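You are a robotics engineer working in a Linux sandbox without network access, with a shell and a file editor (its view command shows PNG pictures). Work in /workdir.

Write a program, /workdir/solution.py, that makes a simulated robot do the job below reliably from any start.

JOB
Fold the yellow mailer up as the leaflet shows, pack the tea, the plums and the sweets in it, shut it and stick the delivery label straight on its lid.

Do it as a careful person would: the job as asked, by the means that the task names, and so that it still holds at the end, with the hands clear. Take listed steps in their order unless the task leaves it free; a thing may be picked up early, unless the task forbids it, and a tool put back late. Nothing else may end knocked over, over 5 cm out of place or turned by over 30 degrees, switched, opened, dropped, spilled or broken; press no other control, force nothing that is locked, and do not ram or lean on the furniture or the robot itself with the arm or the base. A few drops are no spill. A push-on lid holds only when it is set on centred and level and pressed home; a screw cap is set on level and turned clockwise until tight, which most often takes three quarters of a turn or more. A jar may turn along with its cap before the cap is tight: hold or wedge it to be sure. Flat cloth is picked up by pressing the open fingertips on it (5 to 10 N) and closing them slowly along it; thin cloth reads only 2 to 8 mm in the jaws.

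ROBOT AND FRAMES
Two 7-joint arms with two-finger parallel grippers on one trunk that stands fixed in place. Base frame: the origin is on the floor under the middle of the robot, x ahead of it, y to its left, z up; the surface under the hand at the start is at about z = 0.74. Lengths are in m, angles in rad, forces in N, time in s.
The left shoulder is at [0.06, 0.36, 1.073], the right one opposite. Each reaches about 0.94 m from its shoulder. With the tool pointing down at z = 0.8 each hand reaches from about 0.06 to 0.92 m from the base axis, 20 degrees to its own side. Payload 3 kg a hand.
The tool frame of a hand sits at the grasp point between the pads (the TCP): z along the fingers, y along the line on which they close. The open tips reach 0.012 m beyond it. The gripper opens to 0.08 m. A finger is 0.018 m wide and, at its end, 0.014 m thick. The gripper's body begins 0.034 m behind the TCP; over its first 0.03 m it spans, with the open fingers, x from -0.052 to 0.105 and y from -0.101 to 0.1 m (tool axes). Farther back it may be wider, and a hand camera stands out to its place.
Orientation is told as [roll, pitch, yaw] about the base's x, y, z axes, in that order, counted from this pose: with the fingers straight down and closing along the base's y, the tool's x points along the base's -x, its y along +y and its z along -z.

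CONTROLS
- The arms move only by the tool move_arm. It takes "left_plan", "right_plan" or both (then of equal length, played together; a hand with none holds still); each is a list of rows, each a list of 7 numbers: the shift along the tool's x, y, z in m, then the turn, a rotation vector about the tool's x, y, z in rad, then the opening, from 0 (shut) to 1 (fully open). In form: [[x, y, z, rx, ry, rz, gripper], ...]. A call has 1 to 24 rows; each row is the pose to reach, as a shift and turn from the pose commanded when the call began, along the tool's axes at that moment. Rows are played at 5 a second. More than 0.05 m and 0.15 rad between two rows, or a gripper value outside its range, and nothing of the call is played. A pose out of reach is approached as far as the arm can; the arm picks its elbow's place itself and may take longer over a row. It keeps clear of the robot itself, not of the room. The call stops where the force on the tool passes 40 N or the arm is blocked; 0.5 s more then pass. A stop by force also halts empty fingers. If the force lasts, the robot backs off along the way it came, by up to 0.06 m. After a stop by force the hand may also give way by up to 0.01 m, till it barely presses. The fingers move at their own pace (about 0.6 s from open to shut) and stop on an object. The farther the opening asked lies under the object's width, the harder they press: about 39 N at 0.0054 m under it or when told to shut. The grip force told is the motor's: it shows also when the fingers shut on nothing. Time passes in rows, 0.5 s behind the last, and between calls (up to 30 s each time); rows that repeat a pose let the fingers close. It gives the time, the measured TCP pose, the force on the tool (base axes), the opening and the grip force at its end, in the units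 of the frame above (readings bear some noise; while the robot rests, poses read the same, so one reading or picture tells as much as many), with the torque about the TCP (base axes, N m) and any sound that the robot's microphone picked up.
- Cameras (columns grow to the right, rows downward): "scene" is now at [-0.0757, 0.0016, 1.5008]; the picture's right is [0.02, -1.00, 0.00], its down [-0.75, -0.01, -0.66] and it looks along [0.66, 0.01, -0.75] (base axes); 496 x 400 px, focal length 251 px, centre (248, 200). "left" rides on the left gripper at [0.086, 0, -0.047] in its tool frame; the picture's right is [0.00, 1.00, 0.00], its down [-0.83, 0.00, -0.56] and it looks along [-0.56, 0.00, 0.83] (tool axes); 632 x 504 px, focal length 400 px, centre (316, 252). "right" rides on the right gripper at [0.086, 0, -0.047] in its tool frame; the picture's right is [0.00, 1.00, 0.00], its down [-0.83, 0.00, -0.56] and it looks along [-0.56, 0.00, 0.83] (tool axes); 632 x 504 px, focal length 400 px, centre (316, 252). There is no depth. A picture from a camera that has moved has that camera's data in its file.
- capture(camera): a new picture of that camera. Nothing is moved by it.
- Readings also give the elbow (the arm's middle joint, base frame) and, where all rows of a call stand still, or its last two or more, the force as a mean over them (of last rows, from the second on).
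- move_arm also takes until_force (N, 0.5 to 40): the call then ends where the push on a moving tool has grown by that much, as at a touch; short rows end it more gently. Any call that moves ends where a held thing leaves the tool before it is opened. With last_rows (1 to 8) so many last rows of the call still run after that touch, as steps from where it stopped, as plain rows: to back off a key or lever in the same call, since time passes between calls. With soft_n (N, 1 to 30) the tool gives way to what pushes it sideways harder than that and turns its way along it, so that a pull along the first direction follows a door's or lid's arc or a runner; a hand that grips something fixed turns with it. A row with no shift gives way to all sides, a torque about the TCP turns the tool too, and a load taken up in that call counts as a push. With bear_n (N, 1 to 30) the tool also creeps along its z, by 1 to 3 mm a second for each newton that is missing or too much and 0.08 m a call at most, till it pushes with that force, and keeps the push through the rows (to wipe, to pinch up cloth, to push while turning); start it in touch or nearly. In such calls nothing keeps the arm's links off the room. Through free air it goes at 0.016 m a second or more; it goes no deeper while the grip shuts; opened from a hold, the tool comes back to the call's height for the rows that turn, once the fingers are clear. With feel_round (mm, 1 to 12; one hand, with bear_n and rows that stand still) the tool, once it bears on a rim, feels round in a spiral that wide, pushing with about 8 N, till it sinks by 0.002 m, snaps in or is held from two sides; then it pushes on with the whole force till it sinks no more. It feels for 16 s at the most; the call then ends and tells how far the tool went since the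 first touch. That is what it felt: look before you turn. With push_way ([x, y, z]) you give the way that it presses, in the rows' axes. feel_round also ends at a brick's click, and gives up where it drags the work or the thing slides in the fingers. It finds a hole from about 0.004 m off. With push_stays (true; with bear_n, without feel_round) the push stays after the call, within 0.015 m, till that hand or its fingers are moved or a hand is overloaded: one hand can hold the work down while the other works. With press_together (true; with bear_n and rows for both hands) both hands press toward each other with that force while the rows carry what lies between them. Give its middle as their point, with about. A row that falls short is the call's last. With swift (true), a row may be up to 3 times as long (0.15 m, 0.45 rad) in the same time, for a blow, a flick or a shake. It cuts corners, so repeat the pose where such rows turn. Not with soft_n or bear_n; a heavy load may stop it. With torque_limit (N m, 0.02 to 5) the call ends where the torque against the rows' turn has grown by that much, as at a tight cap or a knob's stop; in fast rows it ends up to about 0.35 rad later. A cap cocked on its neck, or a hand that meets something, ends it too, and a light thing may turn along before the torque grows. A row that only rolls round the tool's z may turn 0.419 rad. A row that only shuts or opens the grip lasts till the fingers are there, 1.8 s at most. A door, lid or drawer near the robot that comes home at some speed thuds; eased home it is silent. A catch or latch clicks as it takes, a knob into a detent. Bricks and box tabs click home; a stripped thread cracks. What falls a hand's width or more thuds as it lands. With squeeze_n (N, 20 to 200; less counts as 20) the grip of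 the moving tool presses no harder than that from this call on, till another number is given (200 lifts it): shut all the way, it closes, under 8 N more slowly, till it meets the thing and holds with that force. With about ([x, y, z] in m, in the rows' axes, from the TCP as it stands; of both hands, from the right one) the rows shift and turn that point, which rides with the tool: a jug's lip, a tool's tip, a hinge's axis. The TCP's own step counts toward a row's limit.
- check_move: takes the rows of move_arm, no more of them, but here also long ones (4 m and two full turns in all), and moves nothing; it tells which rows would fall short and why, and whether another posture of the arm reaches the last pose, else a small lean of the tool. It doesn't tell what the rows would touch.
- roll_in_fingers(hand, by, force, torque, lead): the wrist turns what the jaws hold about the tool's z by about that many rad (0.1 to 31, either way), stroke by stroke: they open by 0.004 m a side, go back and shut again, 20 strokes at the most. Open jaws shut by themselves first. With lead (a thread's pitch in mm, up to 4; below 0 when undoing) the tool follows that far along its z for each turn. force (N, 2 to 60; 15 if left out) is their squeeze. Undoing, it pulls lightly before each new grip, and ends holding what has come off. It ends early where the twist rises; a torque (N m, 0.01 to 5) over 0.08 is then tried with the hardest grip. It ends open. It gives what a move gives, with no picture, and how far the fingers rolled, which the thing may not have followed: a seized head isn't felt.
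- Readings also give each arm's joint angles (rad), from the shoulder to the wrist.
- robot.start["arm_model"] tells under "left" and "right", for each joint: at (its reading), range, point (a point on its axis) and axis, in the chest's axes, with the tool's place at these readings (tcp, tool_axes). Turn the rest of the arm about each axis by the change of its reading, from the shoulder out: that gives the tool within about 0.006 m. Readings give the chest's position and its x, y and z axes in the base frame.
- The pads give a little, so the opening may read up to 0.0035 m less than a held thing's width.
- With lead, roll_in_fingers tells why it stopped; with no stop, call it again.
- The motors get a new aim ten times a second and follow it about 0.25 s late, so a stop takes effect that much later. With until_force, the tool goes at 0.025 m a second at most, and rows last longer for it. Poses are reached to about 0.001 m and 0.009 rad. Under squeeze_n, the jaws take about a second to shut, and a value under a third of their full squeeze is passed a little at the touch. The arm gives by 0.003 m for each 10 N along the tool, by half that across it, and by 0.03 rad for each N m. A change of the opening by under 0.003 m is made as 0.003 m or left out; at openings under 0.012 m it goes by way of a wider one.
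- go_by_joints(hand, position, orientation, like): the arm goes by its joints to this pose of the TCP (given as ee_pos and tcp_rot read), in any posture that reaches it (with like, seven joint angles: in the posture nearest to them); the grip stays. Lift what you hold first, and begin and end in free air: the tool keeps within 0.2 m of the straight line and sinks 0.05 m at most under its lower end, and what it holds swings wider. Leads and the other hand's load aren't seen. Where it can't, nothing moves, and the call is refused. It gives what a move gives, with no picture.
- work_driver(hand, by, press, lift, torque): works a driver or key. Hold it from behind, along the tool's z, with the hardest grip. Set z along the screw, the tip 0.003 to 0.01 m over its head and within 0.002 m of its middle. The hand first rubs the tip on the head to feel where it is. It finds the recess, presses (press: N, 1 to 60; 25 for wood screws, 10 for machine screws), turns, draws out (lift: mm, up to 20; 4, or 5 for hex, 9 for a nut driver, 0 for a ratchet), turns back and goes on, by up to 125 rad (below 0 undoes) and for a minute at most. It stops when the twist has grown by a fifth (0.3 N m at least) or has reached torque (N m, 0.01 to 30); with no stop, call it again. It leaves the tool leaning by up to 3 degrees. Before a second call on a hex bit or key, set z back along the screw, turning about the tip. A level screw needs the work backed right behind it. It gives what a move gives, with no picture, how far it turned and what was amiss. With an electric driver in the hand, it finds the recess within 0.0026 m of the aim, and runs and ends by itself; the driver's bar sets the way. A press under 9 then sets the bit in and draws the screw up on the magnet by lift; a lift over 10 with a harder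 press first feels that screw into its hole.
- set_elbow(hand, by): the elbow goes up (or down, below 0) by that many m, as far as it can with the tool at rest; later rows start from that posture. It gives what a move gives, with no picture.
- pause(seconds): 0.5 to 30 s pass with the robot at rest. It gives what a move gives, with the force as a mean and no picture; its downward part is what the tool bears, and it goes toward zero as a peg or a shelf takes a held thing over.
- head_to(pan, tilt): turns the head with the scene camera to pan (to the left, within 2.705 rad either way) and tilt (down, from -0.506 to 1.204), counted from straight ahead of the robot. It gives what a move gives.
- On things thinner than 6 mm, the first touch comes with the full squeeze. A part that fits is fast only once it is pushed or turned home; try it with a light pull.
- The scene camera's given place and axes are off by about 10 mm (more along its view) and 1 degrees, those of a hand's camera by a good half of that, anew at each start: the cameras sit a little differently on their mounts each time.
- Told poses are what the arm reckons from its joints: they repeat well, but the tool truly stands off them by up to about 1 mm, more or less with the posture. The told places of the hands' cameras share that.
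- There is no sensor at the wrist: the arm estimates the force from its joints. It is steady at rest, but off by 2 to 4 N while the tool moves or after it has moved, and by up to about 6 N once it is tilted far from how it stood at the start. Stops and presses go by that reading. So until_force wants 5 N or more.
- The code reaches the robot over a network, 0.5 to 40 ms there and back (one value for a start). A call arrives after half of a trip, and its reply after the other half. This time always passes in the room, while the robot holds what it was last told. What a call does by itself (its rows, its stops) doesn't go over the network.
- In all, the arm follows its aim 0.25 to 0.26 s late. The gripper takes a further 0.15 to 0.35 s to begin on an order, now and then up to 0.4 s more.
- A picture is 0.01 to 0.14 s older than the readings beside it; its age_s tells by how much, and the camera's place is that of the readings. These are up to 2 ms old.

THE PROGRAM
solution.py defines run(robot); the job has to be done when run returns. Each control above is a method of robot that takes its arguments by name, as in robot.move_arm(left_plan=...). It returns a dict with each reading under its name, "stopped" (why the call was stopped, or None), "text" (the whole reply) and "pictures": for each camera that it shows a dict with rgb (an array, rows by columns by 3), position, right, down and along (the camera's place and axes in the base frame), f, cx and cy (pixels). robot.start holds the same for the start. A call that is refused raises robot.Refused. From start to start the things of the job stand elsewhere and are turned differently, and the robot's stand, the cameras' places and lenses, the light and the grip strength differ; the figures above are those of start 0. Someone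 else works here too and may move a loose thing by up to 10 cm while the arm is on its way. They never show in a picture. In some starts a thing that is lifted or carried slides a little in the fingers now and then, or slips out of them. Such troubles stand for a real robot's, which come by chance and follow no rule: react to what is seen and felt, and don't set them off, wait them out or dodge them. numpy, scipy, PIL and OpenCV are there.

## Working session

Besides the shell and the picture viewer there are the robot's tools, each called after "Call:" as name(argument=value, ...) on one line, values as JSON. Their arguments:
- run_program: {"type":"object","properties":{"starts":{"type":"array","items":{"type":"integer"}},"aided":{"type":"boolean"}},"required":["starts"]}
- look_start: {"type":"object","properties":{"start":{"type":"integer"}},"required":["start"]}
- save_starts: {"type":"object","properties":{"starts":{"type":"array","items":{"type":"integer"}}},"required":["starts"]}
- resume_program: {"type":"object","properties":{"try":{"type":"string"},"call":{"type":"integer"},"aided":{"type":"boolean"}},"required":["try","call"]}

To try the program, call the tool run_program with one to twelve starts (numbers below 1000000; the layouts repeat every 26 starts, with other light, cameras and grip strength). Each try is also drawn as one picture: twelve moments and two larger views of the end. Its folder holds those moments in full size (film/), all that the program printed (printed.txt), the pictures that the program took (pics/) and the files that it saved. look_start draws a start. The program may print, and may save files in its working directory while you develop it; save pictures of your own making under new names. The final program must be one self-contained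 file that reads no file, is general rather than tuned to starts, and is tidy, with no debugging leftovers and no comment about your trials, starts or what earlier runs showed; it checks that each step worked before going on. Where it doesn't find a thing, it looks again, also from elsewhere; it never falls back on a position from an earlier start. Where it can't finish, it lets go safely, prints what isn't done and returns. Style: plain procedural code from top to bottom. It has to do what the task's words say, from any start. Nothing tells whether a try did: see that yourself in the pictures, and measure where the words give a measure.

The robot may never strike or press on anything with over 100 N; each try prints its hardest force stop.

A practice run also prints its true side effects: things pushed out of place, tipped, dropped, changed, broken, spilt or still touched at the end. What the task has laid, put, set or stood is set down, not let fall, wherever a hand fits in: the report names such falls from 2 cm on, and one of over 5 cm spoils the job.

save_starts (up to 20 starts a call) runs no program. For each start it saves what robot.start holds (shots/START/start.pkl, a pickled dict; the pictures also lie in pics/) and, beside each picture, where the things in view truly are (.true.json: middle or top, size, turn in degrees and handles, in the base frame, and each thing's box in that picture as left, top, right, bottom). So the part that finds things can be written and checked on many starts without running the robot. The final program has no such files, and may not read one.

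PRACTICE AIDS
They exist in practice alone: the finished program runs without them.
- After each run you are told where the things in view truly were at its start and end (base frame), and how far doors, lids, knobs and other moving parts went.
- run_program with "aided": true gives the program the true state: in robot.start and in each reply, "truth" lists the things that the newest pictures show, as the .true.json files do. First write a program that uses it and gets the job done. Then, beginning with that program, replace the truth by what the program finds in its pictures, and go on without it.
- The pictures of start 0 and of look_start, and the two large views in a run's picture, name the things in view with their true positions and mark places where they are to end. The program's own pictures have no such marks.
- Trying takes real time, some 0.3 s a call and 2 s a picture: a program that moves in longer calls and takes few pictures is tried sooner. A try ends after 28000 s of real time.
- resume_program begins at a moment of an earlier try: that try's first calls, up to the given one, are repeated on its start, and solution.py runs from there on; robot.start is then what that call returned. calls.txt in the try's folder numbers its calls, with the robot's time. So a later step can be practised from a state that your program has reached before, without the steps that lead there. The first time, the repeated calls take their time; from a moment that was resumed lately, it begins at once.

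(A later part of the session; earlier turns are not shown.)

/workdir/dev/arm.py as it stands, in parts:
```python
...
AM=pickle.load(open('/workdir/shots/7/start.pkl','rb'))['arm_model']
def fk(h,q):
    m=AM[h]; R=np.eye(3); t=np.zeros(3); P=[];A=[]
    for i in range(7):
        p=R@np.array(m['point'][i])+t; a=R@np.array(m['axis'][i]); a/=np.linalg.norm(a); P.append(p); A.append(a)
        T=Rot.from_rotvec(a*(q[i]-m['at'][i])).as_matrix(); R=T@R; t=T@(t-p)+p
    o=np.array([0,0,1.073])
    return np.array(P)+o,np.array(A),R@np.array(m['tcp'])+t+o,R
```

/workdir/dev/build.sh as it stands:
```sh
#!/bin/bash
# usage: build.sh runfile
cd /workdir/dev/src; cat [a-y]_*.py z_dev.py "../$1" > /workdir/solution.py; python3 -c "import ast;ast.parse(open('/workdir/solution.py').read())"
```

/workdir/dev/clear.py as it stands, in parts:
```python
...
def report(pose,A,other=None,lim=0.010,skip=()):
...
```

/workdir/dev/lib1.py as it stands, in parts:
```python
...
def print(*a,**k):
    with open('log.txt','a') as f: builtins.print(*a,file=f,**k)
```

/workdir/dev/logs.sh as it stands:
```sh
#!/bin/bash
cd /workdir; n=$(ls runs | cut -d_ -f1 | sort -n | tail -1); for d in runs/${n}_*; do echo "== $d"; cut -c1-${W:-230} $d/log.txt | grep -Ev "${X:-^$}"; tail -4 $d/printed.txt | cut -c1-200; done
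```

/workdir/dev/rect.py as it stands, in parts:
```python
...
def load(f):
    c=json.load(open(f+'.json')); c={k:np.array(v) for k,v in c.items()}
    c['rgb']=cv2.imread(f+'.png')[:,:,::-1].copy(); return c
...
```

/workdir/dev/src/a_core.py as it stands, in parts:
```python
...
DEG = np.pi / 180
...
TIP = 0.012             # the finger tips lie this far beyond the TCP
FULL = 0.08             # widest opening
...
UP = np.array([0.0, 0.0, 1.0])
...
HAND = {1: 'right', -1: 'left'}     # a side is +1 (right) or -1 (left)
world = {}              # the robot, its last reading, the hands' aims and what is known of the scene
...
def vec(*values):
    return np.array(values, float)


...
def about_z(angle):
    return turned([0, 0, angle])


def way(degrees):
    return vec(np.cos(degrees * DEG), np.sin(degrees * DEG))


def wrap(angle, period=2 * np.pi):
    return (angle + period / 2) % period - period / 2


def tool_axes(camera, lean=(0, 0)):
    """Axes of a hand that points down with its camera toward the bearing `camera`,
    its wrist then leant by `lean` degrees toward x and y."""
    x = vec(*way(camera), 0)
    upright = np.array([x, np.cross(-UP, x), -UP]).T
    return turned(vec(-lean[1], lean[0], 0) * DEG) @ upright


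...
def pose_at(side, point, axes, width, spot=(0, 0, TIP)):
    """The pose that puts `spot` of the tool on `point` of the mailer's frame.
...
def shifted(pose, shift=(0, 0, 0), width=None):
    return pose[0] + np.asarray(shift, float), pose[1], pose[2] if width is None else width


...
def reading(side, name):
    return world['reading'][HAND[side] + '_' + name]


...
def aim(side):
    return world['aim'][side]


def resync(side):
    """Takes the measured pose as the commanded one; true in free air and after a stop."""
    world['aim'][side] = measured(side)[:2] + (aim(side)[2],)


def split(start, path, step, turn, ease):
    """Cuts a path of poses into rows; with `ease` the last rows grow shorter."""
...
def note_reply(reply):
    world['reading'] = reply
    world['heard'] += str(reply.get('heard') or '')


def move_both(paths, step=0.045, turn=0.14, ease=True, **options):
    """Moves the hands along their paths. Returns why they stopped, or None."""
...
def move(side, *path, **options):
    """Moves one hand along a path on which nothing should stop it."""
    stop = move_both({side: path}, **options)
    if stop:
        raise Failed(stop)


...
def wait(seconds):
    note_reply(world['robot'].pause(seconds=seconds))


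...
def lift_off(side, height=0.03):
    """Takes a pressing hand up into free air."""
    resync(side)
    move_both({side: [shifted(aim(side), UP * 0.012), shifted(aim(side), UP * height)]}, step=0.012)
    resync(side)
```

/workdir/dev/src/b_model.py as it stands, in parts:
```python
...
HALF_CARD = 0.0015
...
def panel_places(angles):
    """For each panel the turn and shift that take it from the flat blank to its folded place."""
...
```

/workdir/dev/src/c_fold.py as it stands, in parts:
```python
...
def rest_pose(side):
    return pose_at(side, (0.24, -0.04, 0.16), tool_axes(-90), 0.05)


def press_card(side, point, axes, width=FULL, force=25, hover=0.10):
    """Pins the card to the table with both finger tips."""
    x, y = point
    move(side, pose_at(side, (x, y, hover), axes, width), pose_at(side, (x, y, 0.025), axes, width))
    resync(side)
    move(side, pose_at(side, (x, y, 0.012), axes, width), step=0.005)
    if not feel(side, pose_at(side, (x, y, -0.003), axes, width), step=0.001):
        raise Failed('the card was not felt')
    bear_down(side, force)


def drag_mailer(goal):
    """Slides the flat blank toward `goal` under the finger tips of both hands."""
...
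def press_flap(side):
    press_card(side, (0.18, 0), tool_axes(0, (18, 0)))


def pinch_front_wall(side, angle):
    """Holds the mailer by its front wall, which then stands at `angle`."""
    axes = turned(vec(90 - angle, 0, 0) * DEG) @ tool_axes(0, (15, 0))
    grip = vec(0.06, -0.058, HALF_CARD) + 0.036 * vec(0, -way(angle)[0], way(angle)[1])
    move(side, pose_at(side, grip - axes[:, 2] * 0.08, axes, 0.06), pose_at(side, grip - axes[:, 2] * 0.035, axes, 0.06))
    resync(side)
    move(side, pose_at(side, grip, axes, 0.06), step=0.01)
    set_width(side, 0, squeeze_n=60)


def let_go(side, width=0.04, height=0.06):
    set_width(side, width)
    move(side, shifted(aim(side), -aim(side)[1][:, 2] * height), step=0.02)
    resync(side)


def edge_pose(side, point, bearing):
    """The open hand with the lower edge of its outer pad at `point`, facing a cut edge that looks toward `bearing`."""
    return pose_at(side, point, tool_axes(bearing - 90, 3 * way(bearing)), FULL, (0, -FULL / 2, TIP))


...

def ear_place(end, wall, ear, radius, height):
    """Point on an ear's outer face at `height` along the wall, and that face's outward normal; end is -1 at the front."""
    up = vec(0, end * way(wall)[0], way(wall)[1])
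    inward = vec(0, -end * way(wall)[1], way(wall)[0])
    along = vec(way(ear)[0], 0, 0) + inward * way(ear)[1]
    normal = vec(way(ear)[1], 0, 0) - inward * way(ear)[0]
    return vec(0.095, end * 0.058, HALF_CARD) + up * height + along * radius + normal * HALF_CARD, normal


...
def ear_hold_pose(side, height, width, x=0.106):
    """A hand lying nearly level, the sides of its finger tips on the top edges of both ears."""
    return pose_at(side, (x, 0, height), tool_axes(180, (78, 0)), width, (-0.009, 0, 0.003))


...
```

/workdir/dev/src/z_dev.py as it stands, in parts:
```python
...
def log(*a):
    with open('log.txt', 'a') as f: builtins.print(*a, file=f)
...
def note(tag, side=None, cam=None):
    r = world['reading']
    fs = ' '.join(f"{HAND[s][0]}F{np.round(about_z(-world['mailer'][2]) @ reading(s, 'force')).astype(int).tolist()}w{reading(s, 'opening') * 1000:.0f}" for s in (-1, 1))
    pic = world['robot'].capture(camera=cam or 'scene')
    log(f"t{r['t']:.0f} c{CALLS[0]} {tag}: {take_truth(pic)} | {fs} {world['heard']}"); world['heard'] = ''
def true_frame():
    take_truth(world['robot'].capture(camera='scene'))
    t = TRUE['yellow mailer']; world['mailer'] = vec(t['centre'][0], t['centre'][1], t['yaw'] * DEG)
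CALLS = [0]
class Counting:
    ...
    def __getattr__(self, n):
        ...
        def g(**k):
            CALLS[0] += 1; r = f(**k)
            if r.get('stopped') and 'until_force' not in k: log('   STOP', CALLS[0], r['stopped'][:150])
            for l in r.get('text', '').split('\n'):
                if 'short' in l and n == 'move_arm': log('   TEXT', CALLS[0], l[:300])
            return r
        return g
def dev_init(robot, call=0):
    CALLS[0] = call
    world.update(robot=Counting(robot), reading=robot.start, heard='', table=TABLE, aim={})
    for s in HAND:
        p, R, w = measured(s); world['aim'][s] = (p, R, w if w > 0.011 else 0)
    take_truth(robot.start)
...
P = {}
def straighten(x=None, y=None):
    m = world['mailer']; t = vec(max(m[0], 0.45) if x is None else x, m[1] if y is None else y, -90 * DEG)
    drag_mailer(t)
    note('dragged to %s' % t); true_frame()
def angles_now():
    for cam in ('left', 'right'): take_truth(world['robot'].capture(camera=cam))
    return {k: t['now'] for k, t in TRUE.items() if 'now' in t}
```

```bash
cd /workdir && cp dev/src/c_fold.py dev/c_fold_old.py && python3 - <<'E'
s=open('dev/src/c_fold.py').read()
a=s.index('def edge_pose'); b=s.index('def ear_place')
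new='''def lift_front_edge(x, crease, angles, spare, dwell):
    """The right hand's pad gets under the overhanging front edge and carries it round the crease at y = `crease`."""
    reach = 0.119 + crease

    def at(angle, gap=0.0):
        lean = np.interp(angle, [0, 15, 55, 75], [22, 28, 28, 15])
        width = np.interp(angle, [45, 80], [FULL, 0.03])
        slope = max(angle, 90 - lean)
        edge = vec(0, crease, HALF_CARD) + reach * vec(0, -way(angle)[0], way(angle)[1])
        edge -= HALF_CARD * vec(0, way(angle)[1], way(angle)[0])
        tip = edge + 0.014 * vec(0, way(slope)[0], -way(slope)[1]) - gap * vec(0, *way(lean))
        return pose_at(1, tip + vec(x, 0, 0), tool_axes(0, (8, -lean)), width, (0, width / 2, TIP))

    start = at(angles[0], 0.008)
    move(1, shifted(start, UP * 0.10), shifted(start, -start[1][:, 2] * 0.03))
    resync(1)
    move(1, start, at(angles[0]), step=0.006)
    for chunk in np.array_split(angles, 3):
        move(1, *[at(angle) for angle in chunk], ease=False)
        note('edge %d' % chunk[-1], 1)
    wait(dwell)
    back = [at(angle) for angle in angles[::-1] if angle > spare]
    move(1, *back, at(spare, 0.01), shifted(at(spare, 0.02), UP * 0.04), step=0.015, ease=False)
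    resync(1)


def wing_stroke(rest, top):
    """Poses in which the right hand's rear pad carries the lid wing round the back crease."""
    stroke = []
    for angle in np.concatenate([np.arange(rest, rest + 24, 3), np.arange(rest + 24, top + 1, 4)]):
        bent = {'back': angle, 'lid': 7 * min(1, (angle - rest) / 24)}
        axes, shift = panel_places(bent)['wing', 1]
        edge, slope = axes @ vec(0.108, 0.217, 0) + shift, angle + bent['lid']
        ramp = np.interp(slope, [45, 85], [22, 0])
        lean = np.interp(slope, [15, 60, 100], [12, 25, 35])
        bearing = np.interp(slope, [35, 80], [71, 90])
        tool = tool_axes(bearing - 90, ramp * way(bearing) + vec(lean, 0))
        point = edge - 0.018 * vec(0, *way(max(slope, 90 - ramp)))
        width = np.interp(slope, [45, 90], [FULL, 0.04])
        stroke.append((pose_at(1, point, tool, width, (0, -width / 2, TIP)), bent))
    return stroke


def sweep_wing(rest, top, dwell):
    path = [pose for pose, _ in wing_stroke(rest, top)]
    frame = about_z(world['mailer'][2])
    back, out = frame @ vec(0.004, 0.012, 0), frame @ vec(0.07, 0, 0)
    move(1, shifted(path[0], back + out + UP * 0.06), shifted(path[0], back + out))
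    resync(1)
    move(1, shifted(path[0], back), path[0], step=0.01)
    for chunk in np.array_split(range(len(path)), 3):
        move(1, *[path[i] for i in chunk], ease=False)
        note('wing', 1)
    wait(dwell)
    move(1, *path[-2:10:-2], shifted(path[11], back), shifted(path[11], back + out))
    resync(1)


def raise_back_wall():
    press_card(-1, (0.05, 0.072), tool_axes(-90, (0, 35)), 0.05, 22)
    note('back held')
    lift_front_edge(0.07, 0.058, np.arange(0, 53, 2), 8, 5)
    lift_off(-1, 0.08)
    note('back creased'); true_frame()
    press_card(-1, (0.06, -0.03), tool_axes(-90, (0, -15)), 0.04, 22, 0.12)
    note('base held'); true_frame()
    sweep_wing(angles_now()['back'], 112, 12)
    lift_off(-1, 0.08)
    note('back raised'); true_frame()


def raise_front_wall():
    lift_front_edge(-0.075, -0.058, np.concatenate([np.arange(0, 24, 3), np.arange(24, 133, 6)]), 55, 12)
    note('front raised'); true_frame()


'''
s=s[:a]+new+s[b:]
s=s.replace('''def press_card(side, point, axes, width=FULL, force=25, hover=0.10):''','''def press_card(side, point, axes, width=FULL, force=25, hover=0.10):''')
open('dev/src/c_fold.py','w').write(s)
s=open('dev/src/z_dev.py').read()
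a=s.index('def straighten'); b=s.index('def angles_now')
s=s[:a]+'''EDGES=[[0.602, 0.081, 0.283], [0.476, -0.002, 0.337], [0.528, -0.043, 0.324], [0.382, 0.125, 0.234], [0.381, 0.141, 0.28], [0.532, 0.042, 0.38], [0.479, 0.103, 0.292], [0.483, -0.07, 0.283], [0.391, -0.046, 0.288], [0.377, 0.015, 0.291], [0.539, 0.039, 0.278], [0.477, 0.037, 0.285], [0.612, -0.054, 0.335], [0.51, 0.083, 0.286], [0.586, -0.004, 0.339], [0.609, -0.11, 0.332], [0.401, 0.136, 0.292], [0.4, 0.154, 0.236], [0.451, -0.092, 0.236], [0.465, -0.028, 0.285], [0.565, -0.143, 0.382], [0.566, 0.152, 0.284], [0.46, 0.097, 0.232], [0.539, 0.122, 0.338], [0.565, -0.158, 0.391], [0.395, -0.03, 0.234]]
def straighten(y=None):
    m = world['mailer']; E = np.array(EDGES); e = E[np.argmin(np.linalg.norm(E[:, :2] - m[:2], axis=1)), 2]; e = 0.235 + 0.05 * round((e - 0.235) / 0.05)
    t = vec(e + 0.119 - 0.020, m[1] if y is None else y, -90 * DEG)
    for _ in range(3):
        d = world['mailer'] - t
        if abs(d[0]) < 0.006 and abs(d[1]) < 0.02 and abs(d[2]) < 2.5 * DEG: break
        drag_mailer(t)
        note('dragged to %s' % t); true_frame()
'''+s[b:]
open('dev/src/z_dev.py','w').write(s)
E
cat > dev/r1.py <<'E'
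def run(robot):
    dev_init(robot); true_frame()
    try:
        move_both({s: [pose_at(s, (0.24, -0.04, 0.16), about_z(-90 * DEG - world['mailer'][2]) @ tool_axes(0), 0)] for s in HAND})
        straighten()
        move_both({1: [pose_at(1, (0.15, -0.12, 0.12), tool_axes(0), FULL)], -1: [pose_at(-1, (0.15, 0.04, 0.12), tool_axes(-90), FULL)]})
        log('CALL', CALLS[0])
        raise_back_wall()
        log('CALL', CALLS[0])
        move(-1, pose_at(-1, (0.2, -0.08, 0.14), tool_axes(-45), FULL))
        press_flap(-1)
        move(1, pose_at(1, (0.22, -0.08, 0.14), tool_axes(0), FULL))
        raise_front_wall()
        log('CALL', CALLS[0])
    except Failed as e:
        log('FAILED', e); note('fail')
E
cat > /tmp/c1.py <<'E'
exec(open('/workdir/dev/clear.py').read())
hold=pose_at(-1,(0.06,-0.03,0.003),tool_axes(-90,(0,-15)),0.04)
for pose,A in wing_stroke(22,112)[::3]: print(round(A['back']),report(pose,A,hold,0.012),'||',report(hold,A,None,0.015)[:140])
E
python3 /tmp/c1.py; dev/build.sh r1.py
```

```text
22 f-/Rwin 1 || f+/base -0; f+/Lout 3; f-/base -0
31 f-/Rwin 1 || f+/base -0; f+/Lout 3; f-/base -0
40 f-/Rwin 1 || f+/base -0; f+/Lout 3; f-/base -0
50 f-/Rwin 1 || f+/base -0; f+/Lout 3; f-/base -0
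62 f-/lid 12; f-/Rwin 1 || f+/base -0; f+/Lout 3; f-/base -0
74 f-/lid 12; f-/Rwin 0 || f+/base -0; f+/Lout 3; f-/base -0
86 f-/lid 12; f-/Rwin 0 || f+/base -0; f+/Lout 3; f-/base -0
98 f-/lid 12; f-/Rwin -1 || f+/base -0; f+/Lout 3; f-/base -0
110 f-/Rwin -1 || block/lid 13; wrist/lid 8; wrist/tuck -1; f+/base -0; f+/Lout 3; f-/base -0
```

```bash
cd /workdir && sed -i 's/press_card(-1, (0.06, -0.03), tool_axes(-90, (0, -15)), 0.04, 22, 0.12)/press_card(-1, (0.072, -0.034), tool_axes(-90, (10, -17)), 0.012, 22, 0.12)/' dev/src/c_fold.py && sed -i 's/hold=pose_at(-1,(0.06,-0.03,0.003),tool_axes(-90,(0,-15)),0.04)/hold=pose_at(-1,(0.072,-0.034,0.006),tool_axes(-90,(10,-17)),0.012)/; s/\[::3\]/[-5:]/' /tmp/c1.py && python3 /tmp/c1.py; dev/build.sh r1.py
```

```text
94 f-/lid 12; f-/Rwin -0 || f+/base -1; f+/front 13; f+/Lout 5; f-/base 2; f-/front 14
98 f-/lid 12; f-/Rwin -1 || f+/base -1; f+/front 13; f+/Lout 5; f-/base 2; f-/front 14
102 f-/Rwin -1 || f+/base -1; f+/front 13; f+/Lout 5; f-/base 2; f-/front 14
106 f-/Rwin -1 || f+/base -1; f+/front 13; f+/Lout 5; f-/base 2; f-/front 14
110 f-/Rwin -1 || wrist/tuck 13; f+/base -1; f+/front 13; f+/Lout 5; f-/base 2; f-/front 14
```

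Call:
run_program(starts=[9,25], aided=true)

```text
start 9: the program ran to its end; ended at 60 s after 35 calls; force stops 0; side effects: none; picture: runs/045_start9/film.png
truly, at the start (base frame, m): yellow mailer middle [0.377, 0.015, 0.741], turned -92.0 degrees; tea middle [0.65, 0.205, 0.752], turned 146.0 degrees; yellow mailer inside top [0.381, 0.014, 0.743], turned -92.0 degrees; plums middle [0.494, 0.244, 0.751], turned 18.0 degrees; sweets middle [0.529, 0.383, 0.749], turned -38.0 degrees; delivery label middle [0.579, -0.371, 0.815], turned -106.0 degrees; yellow mailer right lid wing middle [0.548, -0.101, 0.741], turned to 0.0 degrees (shut 90.0, open 0.0); label feeder middle [0.621, -0.383, 0.777], turned -106.0 degrees; yellow mailer right back ear middle [0.459, -0.109, 0.741], turned to 0.0 degrees (shut 90.0, open 0.0); yellow mailer left inner wall middle [0.384, 0.211, 0.741], turned to 0.0 degrees (shut 90.0, open 0.0); yellow mailer tuck flap middle [0.634, 0.005, 0.741], turned to -0.0 degrees (shut 90.0, open 0.0); yellow mailer left wall top middle [0.383, 0.177, 0.741], turned to 0.0 degrees (shut 90.0, open 0.0); yellow mailer lid middle [0.551, 0.008, 0.741], turned to -0.0 degrees (shut 90.0, open 0.0); yellow mailer left back ear middle [0.468, 0.132, 0.741], turned to 0.0 degrees (shut 90.0, open 0.0); yellow mailer left outer wall middle [0.382, 0.143, 0.741], turned to -0.0 degrees (shut 90.0, open 0.0); yellow mailer right inner wall middle [0.37, -0.181, 0.741], turned to 0.0 degrees (shut 90.0, open 0.0)
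truly, at the end (base frame, m): yellow mailer middle [0.386, 0.013, 0.741], turned -90.0 degrees; tea middle [0.65, 0.205, 0.752], turned 146.0 degrees; yellow mailer inside top [0.39, 0.013, 0.743], turned -90.0 degrees; plums middle [0.494, 0.244, 0.751], turned 18.0 degrees; sweets middle [0.529, 0.383, 0.749], turned -38.0 degrees; delivery label middle [0.579, -0.371, 0.815], turned -106.0 degrees; yellow mailer left outer wall middle [0.385, 0.142, 0.742], turned to 0.6 degrees (shut 90.0, open 0.0); yellow mailer left front ear middle [0.299, 0.134, 0.742], turned to 0.0 degrees (shut 90.0, open 0.0); yellow mailer right front ear middle [0.299, -0.107, 0.742], turned to 0.0 degrees (shut 90.0, open 0.0); yellow mailer front wall middle [0.298, 0.013, 0.742], turned to 1.1 degrees (shut 90.0, open 0.0); yellow mailer left wall top middle [0.385, 0.176, 0.742], turned to 0.0 degrees (shut 90.0, open 0.0); yellow mailer left back ear middle [0.47, 0.134, 0.752], turned to 0.1 degrees (shut 90.0, open 0.0); yellow mailer left inner wall middle [0.385, 0.21, 0.743], turned to -0.0 degrees (shut 90.0, open 0.0); yellow mailer right outer wall middle [0.386, -0.116, 0.742], turned to 0.6 degrees (shut 90.0, open 0.0); yellow mailer back wall middle [0.472, 0.013, 0.752], turned to 20.0 degrees (shut 90.0, open 0.0); yellow mailer right back ear middle [0.47, -0.107, 0.752], turned to 0.0 degrees (shut 90.0, open 0.0)
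truly, parts that move: yellow mailer right lid wing turns from 90 (shut) to 0 (open) degrees: 0 at the start, 0 to 0 on the way, 0 at the end; yellow mailer right back ear turns from 90 (shut) to 0 (open) degrees: 0 at the start, 0 to 0 on the way, 0 at the end; yellow mailer left inner wall turns from 90 (shut) to 0 (open) degrees: 0 at the start, 0 to 0 on the way, -0 at the end; yellow mailer tuck flap turns from 90 (shut) to 0 (open) degrees: -0 at the start, -0 to -0 on the way, -0 at the end; yellow mailer left wall top turns from 90 (shut) to 0 (open) degrees: 0 at the start, 0 to 0 on the way, 0 at the end; yellow mailer lid turns from 90 (shut) to 0 (open) degrees: -0 at the start, -0 to 0.3 on the way, -0 at the end; yellow mailer left back ear turns from 90 (shut) to 0 (open) degrees: 0 at the start, -0.1 to 0.1 on the way, 0.1 at the end; yellow mailer left outer wall turns from 90 (shut) to 0 (open) degrees: -0 at the start, -0 to 3.5 on the way, 0.6 at the end

start 25: the program ran to its end; ended at 24 s after 14 calls; force stops 0; side effects: none; picture: runs/045_start25/film.png
truly, at the start (base frame, m): yellow mailer middle [0.395, -0.03, 0.741], turned -87.0 degrees; tea middle [0.576, 0.188, 0.752], turned 10.0 degrees; yellow mailer inside top [0.399, -0.03, 0.743], turned -87.0 degrees; plums middle [0.552, 0.408, 0.751], turned 95.0 degrees; sweets middle [0.429, 0.304, 0.749], turned 4.0 degrees; delivery label middle [0.455, -0.39, 0.815], turned -63.0 degrees; yellow mailer right lid wing middle [0.575, -0.13, 0.741], turned to 0.0 degrees (shut 90.0, open 0.0); leaflet middle [0.835, -0.015, 0.873], turned -71.0 degrees; yellow mailer left inner wall middle [0.384, 0.165, 0.741], turned to 0.0 degrees (shut 90.0, open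 0.0); yellow mailer lid middle [0.569, -0.021, 0.741], turned to -0.0 degrees (shut 90.0, open 0.0); yellow mailer tuck flap middle [0.651, -0.017, 0.741], turned to -0.0 degrees (shut 90.0, open 0.0); yellow mailer left back ear middle [0.475, 0.094, 0.741], turned to 0.0 degrees (shut 90.0, open 0.0); yellow mailer left lid wing middle [0.564, 0.088, 0.741], turned to 0.0 degrees (shut 90.0, open 0.0); yellow mailer left wall top middle [0.386, 0.132, 0.741], turned to 0.0 degrees (shut 90.0, open 0.0); yellow mailer right back ear middle [0.488, -0.146, 0.741], turned to 0.0 degrees (shut 90.0, open 0.0); yellow mailer back wall middle [0.483, -0.026, 0.741], turned to -0.0 degrees (shut 90.0, open 0.0)
truly, at the end (base frame, m): yellow mailer middle [0.328, -0.03, 0.742], turned -90.0 degrees; tea middle [0.576, 0.188, 0.752], turned 10.0 degrees; yellow mailer inside top [0.332, -0.03, 0.743], turned -90.0 degrees; plums middle [0.552, 0.408, 0.751], turned 95.0 degrees; sweets middle [0.429, 0.304, 0.749], turned 4.0 degrees; delivery label middle [0.455, -0.39, 0.815], turned -63.0 degrees; yellow mailer front wall middle [0.24, -0.031, 0.742], turned to 0.0 degrees (shut 90.0, open 0.0); yellow mailer left front ear middle [0.24, 0.09, 0.742], turned to 0.0 degrees (shut 90.0, open 0.0); yellow mailer left outer wall middle [0.327, 0.099, 0.741], turned to -0.0 degrees (shut 90.0, open 0.0); yellow mailer right front ear middle [0.242, -0.151, 0.742], turned to 0.0 degrees (shut 90.0, open 0.0); yellow mailer back wall middle [0.416, -0.029, 0.741], turned to -0.0 degrees (shut 90.0, open 0.0); yellow mailer left wall top middle [0.326, 0.133, 0.742], turned to 0.0 degrees (shut 90.0, open 0.0); yellow mailer right outer wall middle [0.329, -0.159, 0.741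], turned to -0.0 degrees (shut 90.0, open 0.0); yellow mailer right wall top middle [0.329, -0.193, 0.742], turned to 0.0 degrees (shut 90.0, open 0.0); yellow mailer right inner wall middle [0.329, -0.226, 0.742], turned to 0.0 degrees (shut 90.0, open 0.0); yellow mailer left back ear middle [0.413, 0.091, 0.742], turned to 0.0 degrees (shut 90.0, open 0.0)
truly, parts that move: yellow mailer right lid wing turns from 90 (shut) to 0 (open) degrees: 0 at the start, 0 to 0 on the way, 0 at the end; yellow mailer left inner wall turns from 90 (shut) to 0 (open) degrees: 0 at the start, 0 to 0 on the way, 0 at the end; yellow mailer lid turns from 90 (shut) to 0 (open) degrees: -0 at the start, -0 to -0 on the way, 0 at the end; yellow mailer tuck flap turns from 90 (shut) to 0 (open) degrees: -0 at the start, -0 to -0 on the way, -0 at the end; yellow mailer left back ear turns from 90 (shut) to 0 (open) degrees: 0 at the start, 0 to 0 on the way, 0 at the end; yellow mailer left lid wing turns from 90 (shut) to 0 (open) degrees: 0 at the start, 0 to 0 on the way, 0 at the end; yellow mailer left wall top turns from 90 (shut) to 0 (open) degrees: 0 at the start, 0 to 0 on the way, 0 at the end; yellow mailer right back ear turns from 90 (shut) to 0 (open) degrees: 0 at the start, 0 to 0 on the way, 0 at the end
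```

```bash
cd /workdir && dev/logs.sh
```

```text
== runs/045_start25
t18 c10 dragged to [ 0.334  -0.03   -1.5708]: M[0.328, -0.03, 0.742]y-90t0 | lF[2, 0, -2]w0 rF[-2, 0, 0]w0 
   TEXT 12 right hand out of reach, approached as far as the arm can: row 4 (row 4: joint 4 at its end (1 is at the shoulder); short by 0.018 m and 0.035 rad)
CALL 12
FAILED the left hand fell short
t24 c14 fail: M[0.328, -0.03, 0.742]y-90t0 | lF[-1, 2, 2]w50 rF[-1, 0, 1]w80 
== runs/045_start9
t16 c10 dragged to [ 0.384   0.015  -1.5708]: M[0.385, 0.014, 0.742]y-90t0 | lF[-1, 0, -2]w0 rF[1, 0, -2]w0 
CALL 12
t27 c17 back held: M[0.385, 0.014, 0.742]y-90t0 | lF[-7, -6, 22]w50 rF[1, 0, -1]w80 
t34 c21 edge 16: M[0.388, 0.013, 0.755]y-90t13 back=13 front=4 Lout=2 | lF[-4, -1, 21]w50 rF[2, -2, -2]w80 
t36 c23 edge 34: M[0.395, 0.013, 0.771]y-90t31 back=31 front=5 Lout=3 | lF[-4, 0, 22]w50 rF[3, -2, -3]w80 
t39 c25 edge 52: M[0.407, 0.013, 0.785]y-90t49 back=49 front=5 Lout=3 | lF[-4, -1, 23]w50 rF[2, 1, -2]w71 
t52 c30 back creased: M[0.39, 0.013, 0.762]y-90t20 back=20 | lF[-3, -1, 0]w50 rF[3, 1, -2]w78 
   TEXT 33 left hand out of reach, approached as far as the arm can: row 3 (row 3: the arm would meet the robot's body; short by 0.004 m and 0.0 rad)
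   TEXT 34 left hand out of reach, approached as far as the arm can: row 6 (row 6: the arm would meet the robot's body; short by 0.003 m and 0.0 rad)
FAILED the card was not felt
t60 c35 fail: M[0.386, 0.013, 0.741]y-90t0 back=20 | lF[-1, 1, -2]w12 rF[0, 2, -3]w78 
```

```bash
cd /workdir && cat dev/arm.py; tail -4 runs/045_start25/calls.txt | cut -c1-400; tail -5 runs/045_start9/calls.txt | cut -c1-300; ls runs/045_start9 runs/045_start9/pics | head -40
```

```text
import pickle,numpy as np
from scipy.spatial.transform import Rotation as Rot
AM=pickle.load(open('/workdir/shots/7/start.pkl','rb'))['arm_model']
def fk(h,q):
    m=AM[h]; R=np.eye(3); t=np.zeros(3); P=[];A=[]
    for i in range(7):
        p=R@np.array(m['point'][i])+t; a=R@np.array(m['axis'][i]); a/=np.linalg.norm(a); P.append(p); A.append(a)
        T=Rot.from_rotvec(a*(q[i]-m['at'][i])).as_matrix(); R=T@R; t=T@(t-p)+p
    o=np.array([0,0,1.073])
    return np.array(P)+o,np.array(A),R@np.array(m['tcp'])+t+o,R
11 18.3 s capture
12 20.7 s move_arm
13 24.0 s move_arm
14 24.0 s capture
31 52.5 s capture
32 57.0 s move_arm
33 58.4 s move_arm
34 60.1 s move_arm
35 60.1 s capture
runs/045_start9:
calls.txt
film
film.png
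log.txt
pics
printed.txt
solution.py

runs/045_start9/pics:
000_left.json
000_left.png
000_right.json
000_right.png
000_scene.json
000_scene.png
001_scene.json
001_scene.png
012_scene.json
012_scene.png
013_scene.json
013_scene.png
021_scene.json
021_scene.png
026_scene.json
026_scene.png
028_scene.json
028_scene.png
030_scene.json
030_scene.png
037_scene.json
037_scene.png
038_scene.json
038_scene.png
043_scene.json
043_scene.png
```

View /workdir/runs/045_start9/film.png

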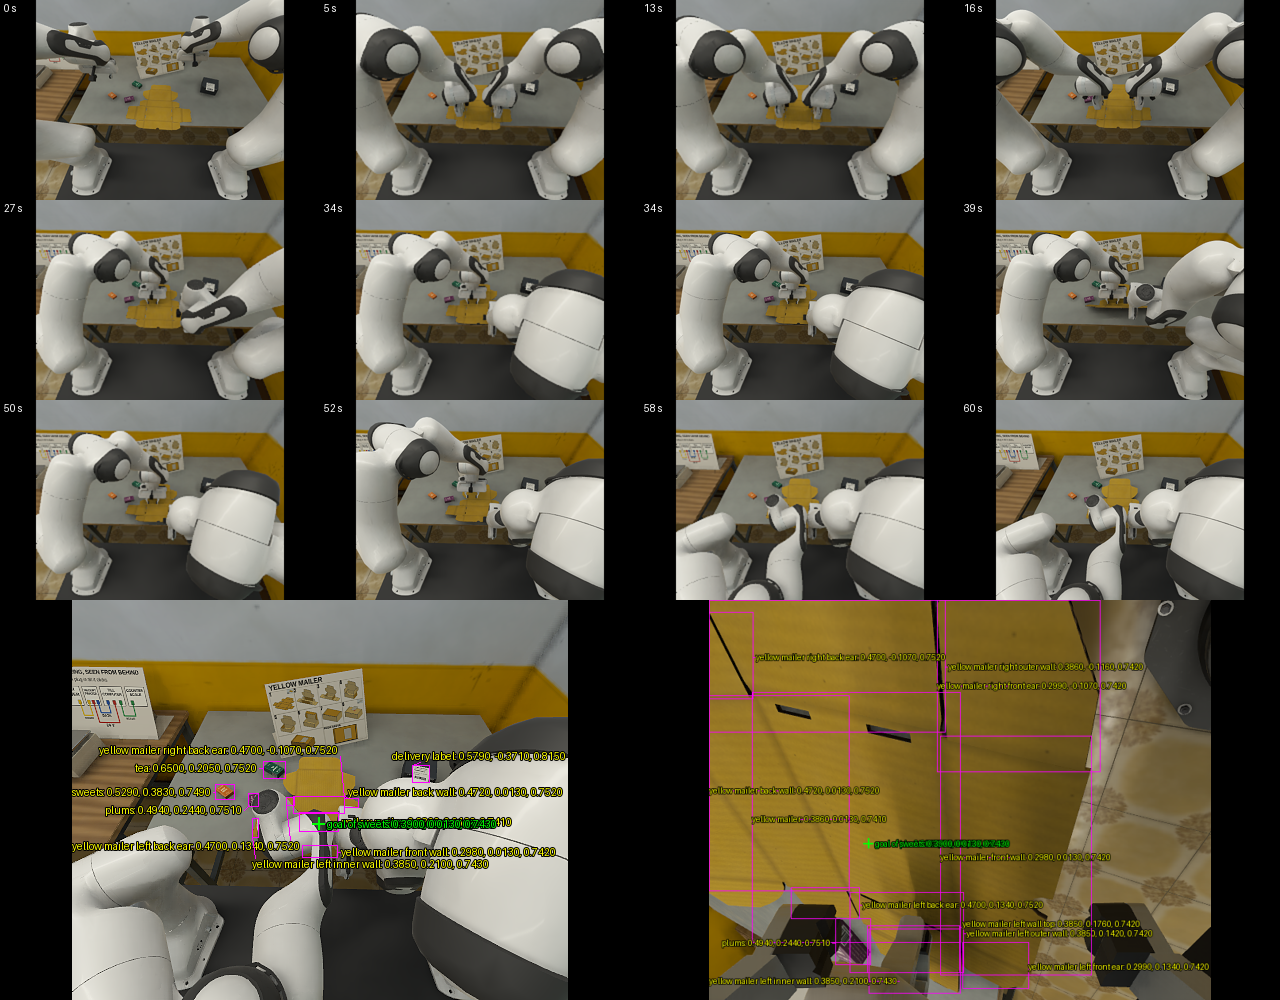

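```bash
cd /workdir && python3 -c "
import pickle,numpy as np
s=pickle.load(open('shots/7/start.pkl','rb'))
for k,v in s['arm_model']['right'].items(): print(k,np.round(v,3).tolist())
print(s.keys())
"
cat > dev/ik.py <<'E'
import numpy as np
from scipy.optimize import least_squares
from scipy.spatial.transform import Rotation as Rot
import sys; sys.path.insert(0,'/workdir/dev')
from arm import fk, AM
def ik(side,pose,q0=None,swivel=0.0):
    """elbow-up IK (swivel>0: elbow outward). returns q, margin to limits, err"""
    h='right' if side>0 else 'left'; m=AM[h]; T0=np.array(m['tool_axes']).T; rg=np.array(m['range'])
    def f(q):
        P,A,t,R=fk(h,q); S,E,W=P[1],P[3],P[5]
        n=np.cross([0,0,1],W-S); n/=np.linalg.norm(n)
        return np.r_[(t-pose[0])*5,Rot.from_matrix(R@T0@pose[1].T).as_rotvec(),0.05*((E-S)@n+side*swivel)]
    best=None
    for j7 in ([0,-1.8,1.8] if q0 is None else [None]):
        q=np.array([side*0.7,-0.2,0,2.3,0,1.0,j7]) if q0 is None else q0
        r=least_squares(f,np.clip(q,rg[:,0]+1e-3,rg[:,1]-1e-3),bounds=(rg[:,0],rg[:,1]),max_nfev=40)
        if best is None or r.cost<best.cost-1e-9: best=r
        if best.cost<1e-8: break
    q=best.x; mg=np.minimum(q-rg[:,0],rg[:,1]-q)
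    return q,mg,np.linalg.norm(best.fun[:6]),fk(h,q)[0]
E
cat > /tmp/c2.py <<'E'
exec(open('/workdir/dev/clear.py').read()); from ik import *
world['table']=0.74
def show(tag,side,pose):
    q,mg,e,P=ik(side,pose); print(f'{tag:14s}',np.round(q,2),'margin %.2f j%d'%(mg.min(),mg.argmin()+1),'err %.3f'%e,'elbow',P[3].round(2),'wrist',P[5].round(2))
for x,y in [(0.334,-0.03),(0.334,0.07),(0.384,0.07),(0.484,0.07)]:
    world['mailer']=vec(x,y,-90*DEG); print(x,y)
    show('hold back',-1,pose_at(-1,(0.05,0.072,0),tool_axes(-90,(0,35)),0.05))
    show('lift .07',1,pose_at(1,(0.07,-0.115,-0.013),tool_axes(0,(8,-22)),0.08,(0,0.04,TIP)))
    show('lift 0',1,pose_at(1,(0.0,-0.115,-0.013),tool_axes(0,(0,-22)),0.08,(0,0.04,TIP)))
    show('base',-1,pose_at(-1,(0.072,-0.034,0),tool_axes(-90,(10,-17)),0.05))
    show('flap',-1,pose_at(-1,(0.18,0,0),tool_axes(0,(18,0)),0.05))
    show('B',-1,ear_hold_pose(-1,0.06,0.05))
E
cd dev && python3 /tmp/c2.py
```

```text
at [0.18, 0.194, 0.079, 1.938, -0.018, 1.011, 0.266]
range [[-2.862, 2.862], [-1.728, 1.728], [-2.862, 2.862], [0.105, 3.037], [-2.862, 2.862], [-0.576, 3.124], [-3.648, 2.077]]
point [[0.06, -0.36, 0.0], [0.06, -0.36, 0.0], [0.12, -0.349, 0.31], [0.198, -0.328, 0.294], [0.555, -0.232, 0.16], [0.555, -0.232, 0.16], [0.64, -0.209, 0.053]]
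axis [[0.0, 0.0, 1.0], [-0.179, 0.984, 0.0], [0.19, 0.035, 0.981], [-0.254, 0.967, 0.015], [0.817, 0.223, -0.532], [-0.264, 0.965, -0.0], [-0.0, -0.0, -1.0]]Traceback (most recent call last):
  File "<string>", line 4, in <module>
    for k,v in s['arm_model']['right'].items(): print(k,np.round(v,3).tolist())
                                                        ~~~~~~~~^^^^^
    return _wrapfunc(a, 'round', decimals=decimals, out=out)
    return _wrapit(obj, method, *args, **kwds)
    result = getattr(arr, method)(*args, **kwds)
numpy._core._exceptions._UFuncOutputCastingError: Cannot cast ufunc 'multiply' output from dtype('float64') to dtype('bool') with casting rule 'same_kind'
Traceback (most recent call last):
  File "/tmp/c2.py", line 1, in <module>
    exec(open('/workdir/dev/clear.py').read()); from ik import *
                                                ^^^^^^^^^^^^^^^^
ModuleNotFoundError: No module named 'ik'
```

```bash
cd /workdir && python3 -c "
import pickle,numpy as np
s=pickle.load(open('shots/7/start.pkl','rb'))
print({k:v for k,v in s['arm_model']['right'].items() if k not in ('at','range','point','axis')}); print(s['arm_model']['left']['range'])
print(s.keys())
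"; PYTHONPATH=dev python3 /tmp/c2.py
```

```text
{'slides': [False, False, False, False, False, False, False], 'tcp': [0.6395, -0.2092, -0.0472], 'tool_axes': [[-1.0, -0.0009, 0.0004], [-0.0009, 1.0, -0.0003], [-0.0004, -0.0003, -1.0]]}
[[-2.86234, 2.86234], [-1.72788, 1.72788], [-2.86234, 2.86234], [0.10472, 3.03687], [-2.86234, 2.86234], [-0.57596, 3.12414], [-3.64774, 2.07694]]
dict_keys(['stopped', 'text', 't', 'left_ee_pos', 'left_tcp_rot', 'left_force', 'left_moment', 'left_opening', 'left_grip_force', 'left_joint angles', 'left_elbow', 'right_ee_pos', 'right_tcp_rot', 'right_force', 'right_moment', 'right_opening', 'right_grip_force', 'right_joint angles', 'right_elbow', 'chest position', 'chest axes', 'head pan, tilt', 'pictures', 'arm_model'])Traceback (most recent call last):
  File "/tmp/c2.py", line 1, in <module>
    exec(open('/workdir/dev/clear.py').read()); from ik import *
    ~~~~^^^^^^^^^^^^^^^^^^^^^^^^^^^^^^^^^^^^^^
  File "<string>", line 4, in <module>
ModuleNotFoundError: No module named 'cv2'
```

```bash
cd /workdir && sed -i "s#^exec(open('/workdir/dev/clear.py').read()); from ik#import sys; sys.path.insert(0,'/workdir/dev'); exec(open('/workdir/dev/clear.py').read()); from ik#" /tmp/c2.py; python3 /tmp/c2.py
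```

```text
0.334 -0.03
hold back      [ 0.66  0.67 -0.    2.    0.42  1.02  0.33] margin 1.04 j4 err 0.000 elbow [0.27 0.2  1.27] wrist [0.46 0.05 0.97]
lift .07       [ 0.89  0.32  0.    2.7  -2.4   0.31  1.7 ] margin 0.34 j4 err 0.000 elbow [ 0.17 -0.22  1.35] wrist [ 0.25 -0.12  0.98]
lift 0         [ 1.    0.37  0.    2.59 -1.68  0.32  1.07] margin 0.45 j4 err 0.000 elbow [ 0.16 -0.2   1.34] wrist [ 0.25 -0.07  0.97]
base           [ 1.11  0.51 -0.    2.78  0.42 -0.47  0.7 ] margin 0.11 j6 err 0.000 elbow [0.16 0.16 1.31] wrist [0.17 0.13 0.92]
flap           [ 0.74  0.35  0.    2.65  1.89  0.24 -2.7 ] margin 0.39 j4 err 0.000 elbow [0.2  0.23 1.34] wrist [0.3  0.14 0.97]
B              [ 0.3   0.45  0.04  2.7   1.91  1.35 -0.01] margin 0.34 j4 err 0.000 elbow [0.26 0.29 1.32] wrist [0.33 0.26 0.94]
0.334 0.07
hold back      [ 0.5   0.57 -0.    2.2   0.35  0.96  0.22] margin 0.84 j4 err 0.000 elbow [0.27 0.24 1.29] wrist [0.46 0.14 0.97]
lift .07       [ 1.01  0.41  0.    2.51 -1.97  0.27  1.39] margin 0.53 j4 err 0.000 elbow [ 0.17 -0.19  1.33] wrist [ 0.25 -0.05  0.97]
lift 0         [ 1.13  0.48  0.    2.38 -1.27  0.36  0.79] margin 0.66 j4 err 0.000 elbow [ 0.15 -0.16  1.31] wrist [0.23 0.01 0.97]
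base           [ 1.07  0.47 -0.25  2.98  0.   -0.58  0.87] margin 0.00 j6 err 0.055 elbow [0.18 0.18 1.32] wrist [0.19 0.23 0.93]
flap           [ 0.35  0.3   0.1   2.77  1.8   0.26 -2.92] margin 0.27 j4 err 0.000 elbow [0.22 0.29 1.35] wrist [0.31 0.24 0.97]
B              [-0.    0.43 -0.    2.74  1.57  1.36 -0.04] margin 0.29 j4 err 0.000 elbow [0.27 0.36 1.32] wrist [0.34 0.36 0.94]
0.384 0.07
hold back      [ 0.45  0.65 -0.    2.03  0.29  1.05  0.23] margin 1.01 j4 err 0.000 elbow [0.29 0.25 1.27] wrist [0.51 0.14 0.97]
lift .07       [ 0.89  0.45  0.    2.43 -2.    0.23  1.3 ] margin 0.60 j4 err 0.000 elbow [ 0.19 -0.19  1.32] wrist [ 0.3  -0.06  0.97]
lift 0         [ 1.03  0.51  0.    2.32 -1.28  0.34  0.69] margin 0.72 j4 err 0.000 elbow [ 0.18 -0.16  1.31] wrist [0.28 0.   0.97]
base           [ 0.8   0.5  -0.12  2.89  0.01 -0.58  0.7 ] margin 0.00 j6 err 0.012 elbow [0.22 0.21 1.31] wrist [0.23 0.23 0.92]
flap           [ 0.39  0.34 -0.    2.68  1.57  0.29 -2.73] margin 0.36 j4 err 0.000 elbow [0.23 0.29 1.34] wrist [0.35 0.24 0.97]
B              [-0.    0.47 -0.    2.62  1.56  1.36  0.05] margin 0.42 j4 err 0.000 elbow [0.28 0.36 1.32] wrist [0.38 0.36 0.94]
0.484 0.07
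hold back      [ 0.38  0.85 -0.    1.63  0.23  1.25  0.24] margin 0.88 j2 err 0.000 elbow [0.33 0.25 1.22] wrist [0.61 0.14 0.97]
lift .07       [ 0.7   0.54  0.    2.26 -1.93  0.15  1.03] margin 0.72 j6 err 0.000 elbow [ 0.24 -0.21  1.3 ] wrist [ 0.4  -0.08  0.96]
lift 0         [ 0.86  0.6   0.    2.18 -1.21  0.31  0.45] margin 0.86 j4 err 0.000 elbow [ 0.22 -0.17  1.29] wrist [ 0.36 -0.01  0.96]
base           [ 0.5   0.53 -0.    2.67 -0.03 -0.4   0.53] margin 0.17 j6 err 0.000 elbow [0.26 0.25 1.3 ] wrist [0.31 0.22 0.92]
flap           [ 0.28  0.44 -0.    2.47  1.14  0.33 -2.4 ] margin 0.57 j4 err 0.000 elbow [0.26 0.3  1.32] wrist [0.42 0.26 0.97]
B              [-0.    0.57 -0.    2.35  1.52  1.37  0.22] margin 0.69 j4 err 0.000 elbow [0.3  0.36 1.29] wrist [0.46 0.36 0.94]
```

```bash
cd /workdir
python3 - <<'E'
s=open('dev/src/c_fold.py').read()
s=s.replace("def lift_front_edge(x, crease, angles, spare, dwell):\n    \"\"\"The right hand's pad","def lift_front_edge(side, x, crease, angles, spare, dwell):\n    \"\"\"A pad")
a=s.index('def lift_front_edge'); b=s.index('def raise_back_wall')
t=s[a:b].replace('move(1,','move(side,').replace('pose_at(1,','pose_at(side,').replace('resync(1)','resync(side)').replace(", 1)\n",", side)\n")
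t=t.replace('def wing_stroke(rest','def wing_stroke(side, rest').replace('def sweep_wing(rest','def sweep_wing(side, rest').replace('in wing_stroke(rest','in wing_stroke(side, rest')
t=t.replace("frame @ vec(0.004, 0.012, 0), frame @ vec(0.07, 0, 0)","frame @ vec(side * 0.004, 0.012, 0), frame @ vec(side * 0.07, 0, 0)")
c=s.index('def ear_place')
new='''def park(side, y=0.0):
    move(side, shifted(aim(side), UP * max(0, world['table'] + 0.14 - aim(side)[0][2])), pose_at(side, (0.22, y, 0.15), tool_axes(-45), FULL))
    raise_elbow(side)


def raise_elbow(side):
    note_reply(world['robot'].set_elbow(hand=HAND[side], by=0.3))
    resync(side)


def raise_back_wall(far):
    """`far` is the hand whose shoulder is farther from the mailer; it does the work that lies close to the robot."""
    press_card(-far, (0.06, 0.072), tool_axes(-90, (0, 35)), 0.05, 22)
    note('back held')
    lift_front_edge(far, 0.03, 0.058, np.arange(0, 53, 2), 8, 5)
    lift_off(-far, 0.08)
    note('back creased'); true_frame()
    park(-far, 0.1)
    move(far, pose_at(far, (0.08, -0.04, 0.13), tool_axes(-90), 0.012))
    raise_elbow(far)
    press_card(far, (0.074, -0.038), tool_axes(-90, (15, -4)), 0.012, 22, 0.12)
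    note('base held'); true_frame()
    sweep_wing(-far, angles_now()['back'], 108, 12)
    lift_off(far, 0.08)
    note('back raised'); true_frame()


def raise_front_wall(far):
    park(-far)
    press_flap(-far)
    move(far, pose_at(far, (0.0, -0.06, 0.13), tool_axes(0), FULL))
    raise_elbow(far)
    lift_front_edge(far, -0.07, -0.058, np.concatenate([np.arange(0, 24, 3), np.arange(24, 133, 6)]), 55, 12)
    lift_off(-far, 0.08)
    park(-far)
    note('front raised'); true_frame()


def slide_mailer(side, goal, wall):
    """Takes the mailer by its front wall and slides it to `goal`."""
    pinch_front_wall(side, wall, 0.0)
    note('pinched', side)
    start, held = world['mailer'], aim(side)
    turn = about_z(wrap(goal[2] - start[2]))
    move(side, (vec(*goal[:2], 0) + turn @ (held[0] - vec(*start[:2], 0)) + UP * 0.001, turn @ held[1], 0), step=0.012)
    world['mailer'] = goal
    let_go(side)
    note('slid', side)


'''
s=s[:a]+t+new+s[c:]
s=s.replace("def pinch_front_wall(side, angle):","def pinch_front_wall(side, angle, x=0.06):").replace("grip = vec(0.06, -0.058","grip = vec(x, -0.058")
open('dev/src/c_fold.py','w').write(s)
s=open('dev/src/z_dev.py').read()
s=s.replace("""            for l in r.get('text', '').split('\\n'):
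                if 'short' in l and n == 'move_arm': log('   TEXT', CALLS[0], l[:300])""","""            for l in r.get('text', '').split('\\n'):
                if ('short' in l or 'reach' in l or 'block' in l) and n != 'capture': log('   TEXT', CALLS[0], l[:300])""")
s=s.replace("""w{reading(s, 'opening') * 1000:.0f}" for s""","""w{reading(s, 'opening') * 1000:.0f}" + (f" e{np.round(reading(s, 'elbow'), 2).tolist()}" if P.get('elbow') else '') for s""")
open('dev/src/z_dev.py','w').write(s)
E
cat > dev/r1.py <<'E'
def run(robot):
    dev_init(robot); true_frame(); P['elbow'] = 1
    try:
        move_both({s: [pose_at(s, (0.24, -0.04, 0.16), about_z(-90 * DEG - world['mailer'][2]) @ tool_axes(0), 0)] for s in HAND})
        straighten()
        far = 1 if world['mailer'][1] > 0 else -1
        move_both({far: [pose_at(far, (0.08, -0.04, 0.12), tool_axes(0), FULL)], -far: [pose_at(-far, (0.15, 0.06, 0.12), tool_axes(-90), FULL)]})
        log('CALL', CALLS[0])
        raise_back_wall(far)
        log('CALL', CALLS[0])
        raise_front_wall(far)
        log('CALL', CALLS[0])
        slide_mailer(far, vec(0.50, world['mailer'][1] - 0.04, -90 * DEG), angles_now()['front'])
        true_frame()
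        log('CALL', CALLS[0])
    except Failed as e:
        log('FAILED', e, world['reading']['text'][:600]); note('fail')
E
dev/build.sh r1.py
```

```text
(no output)
```

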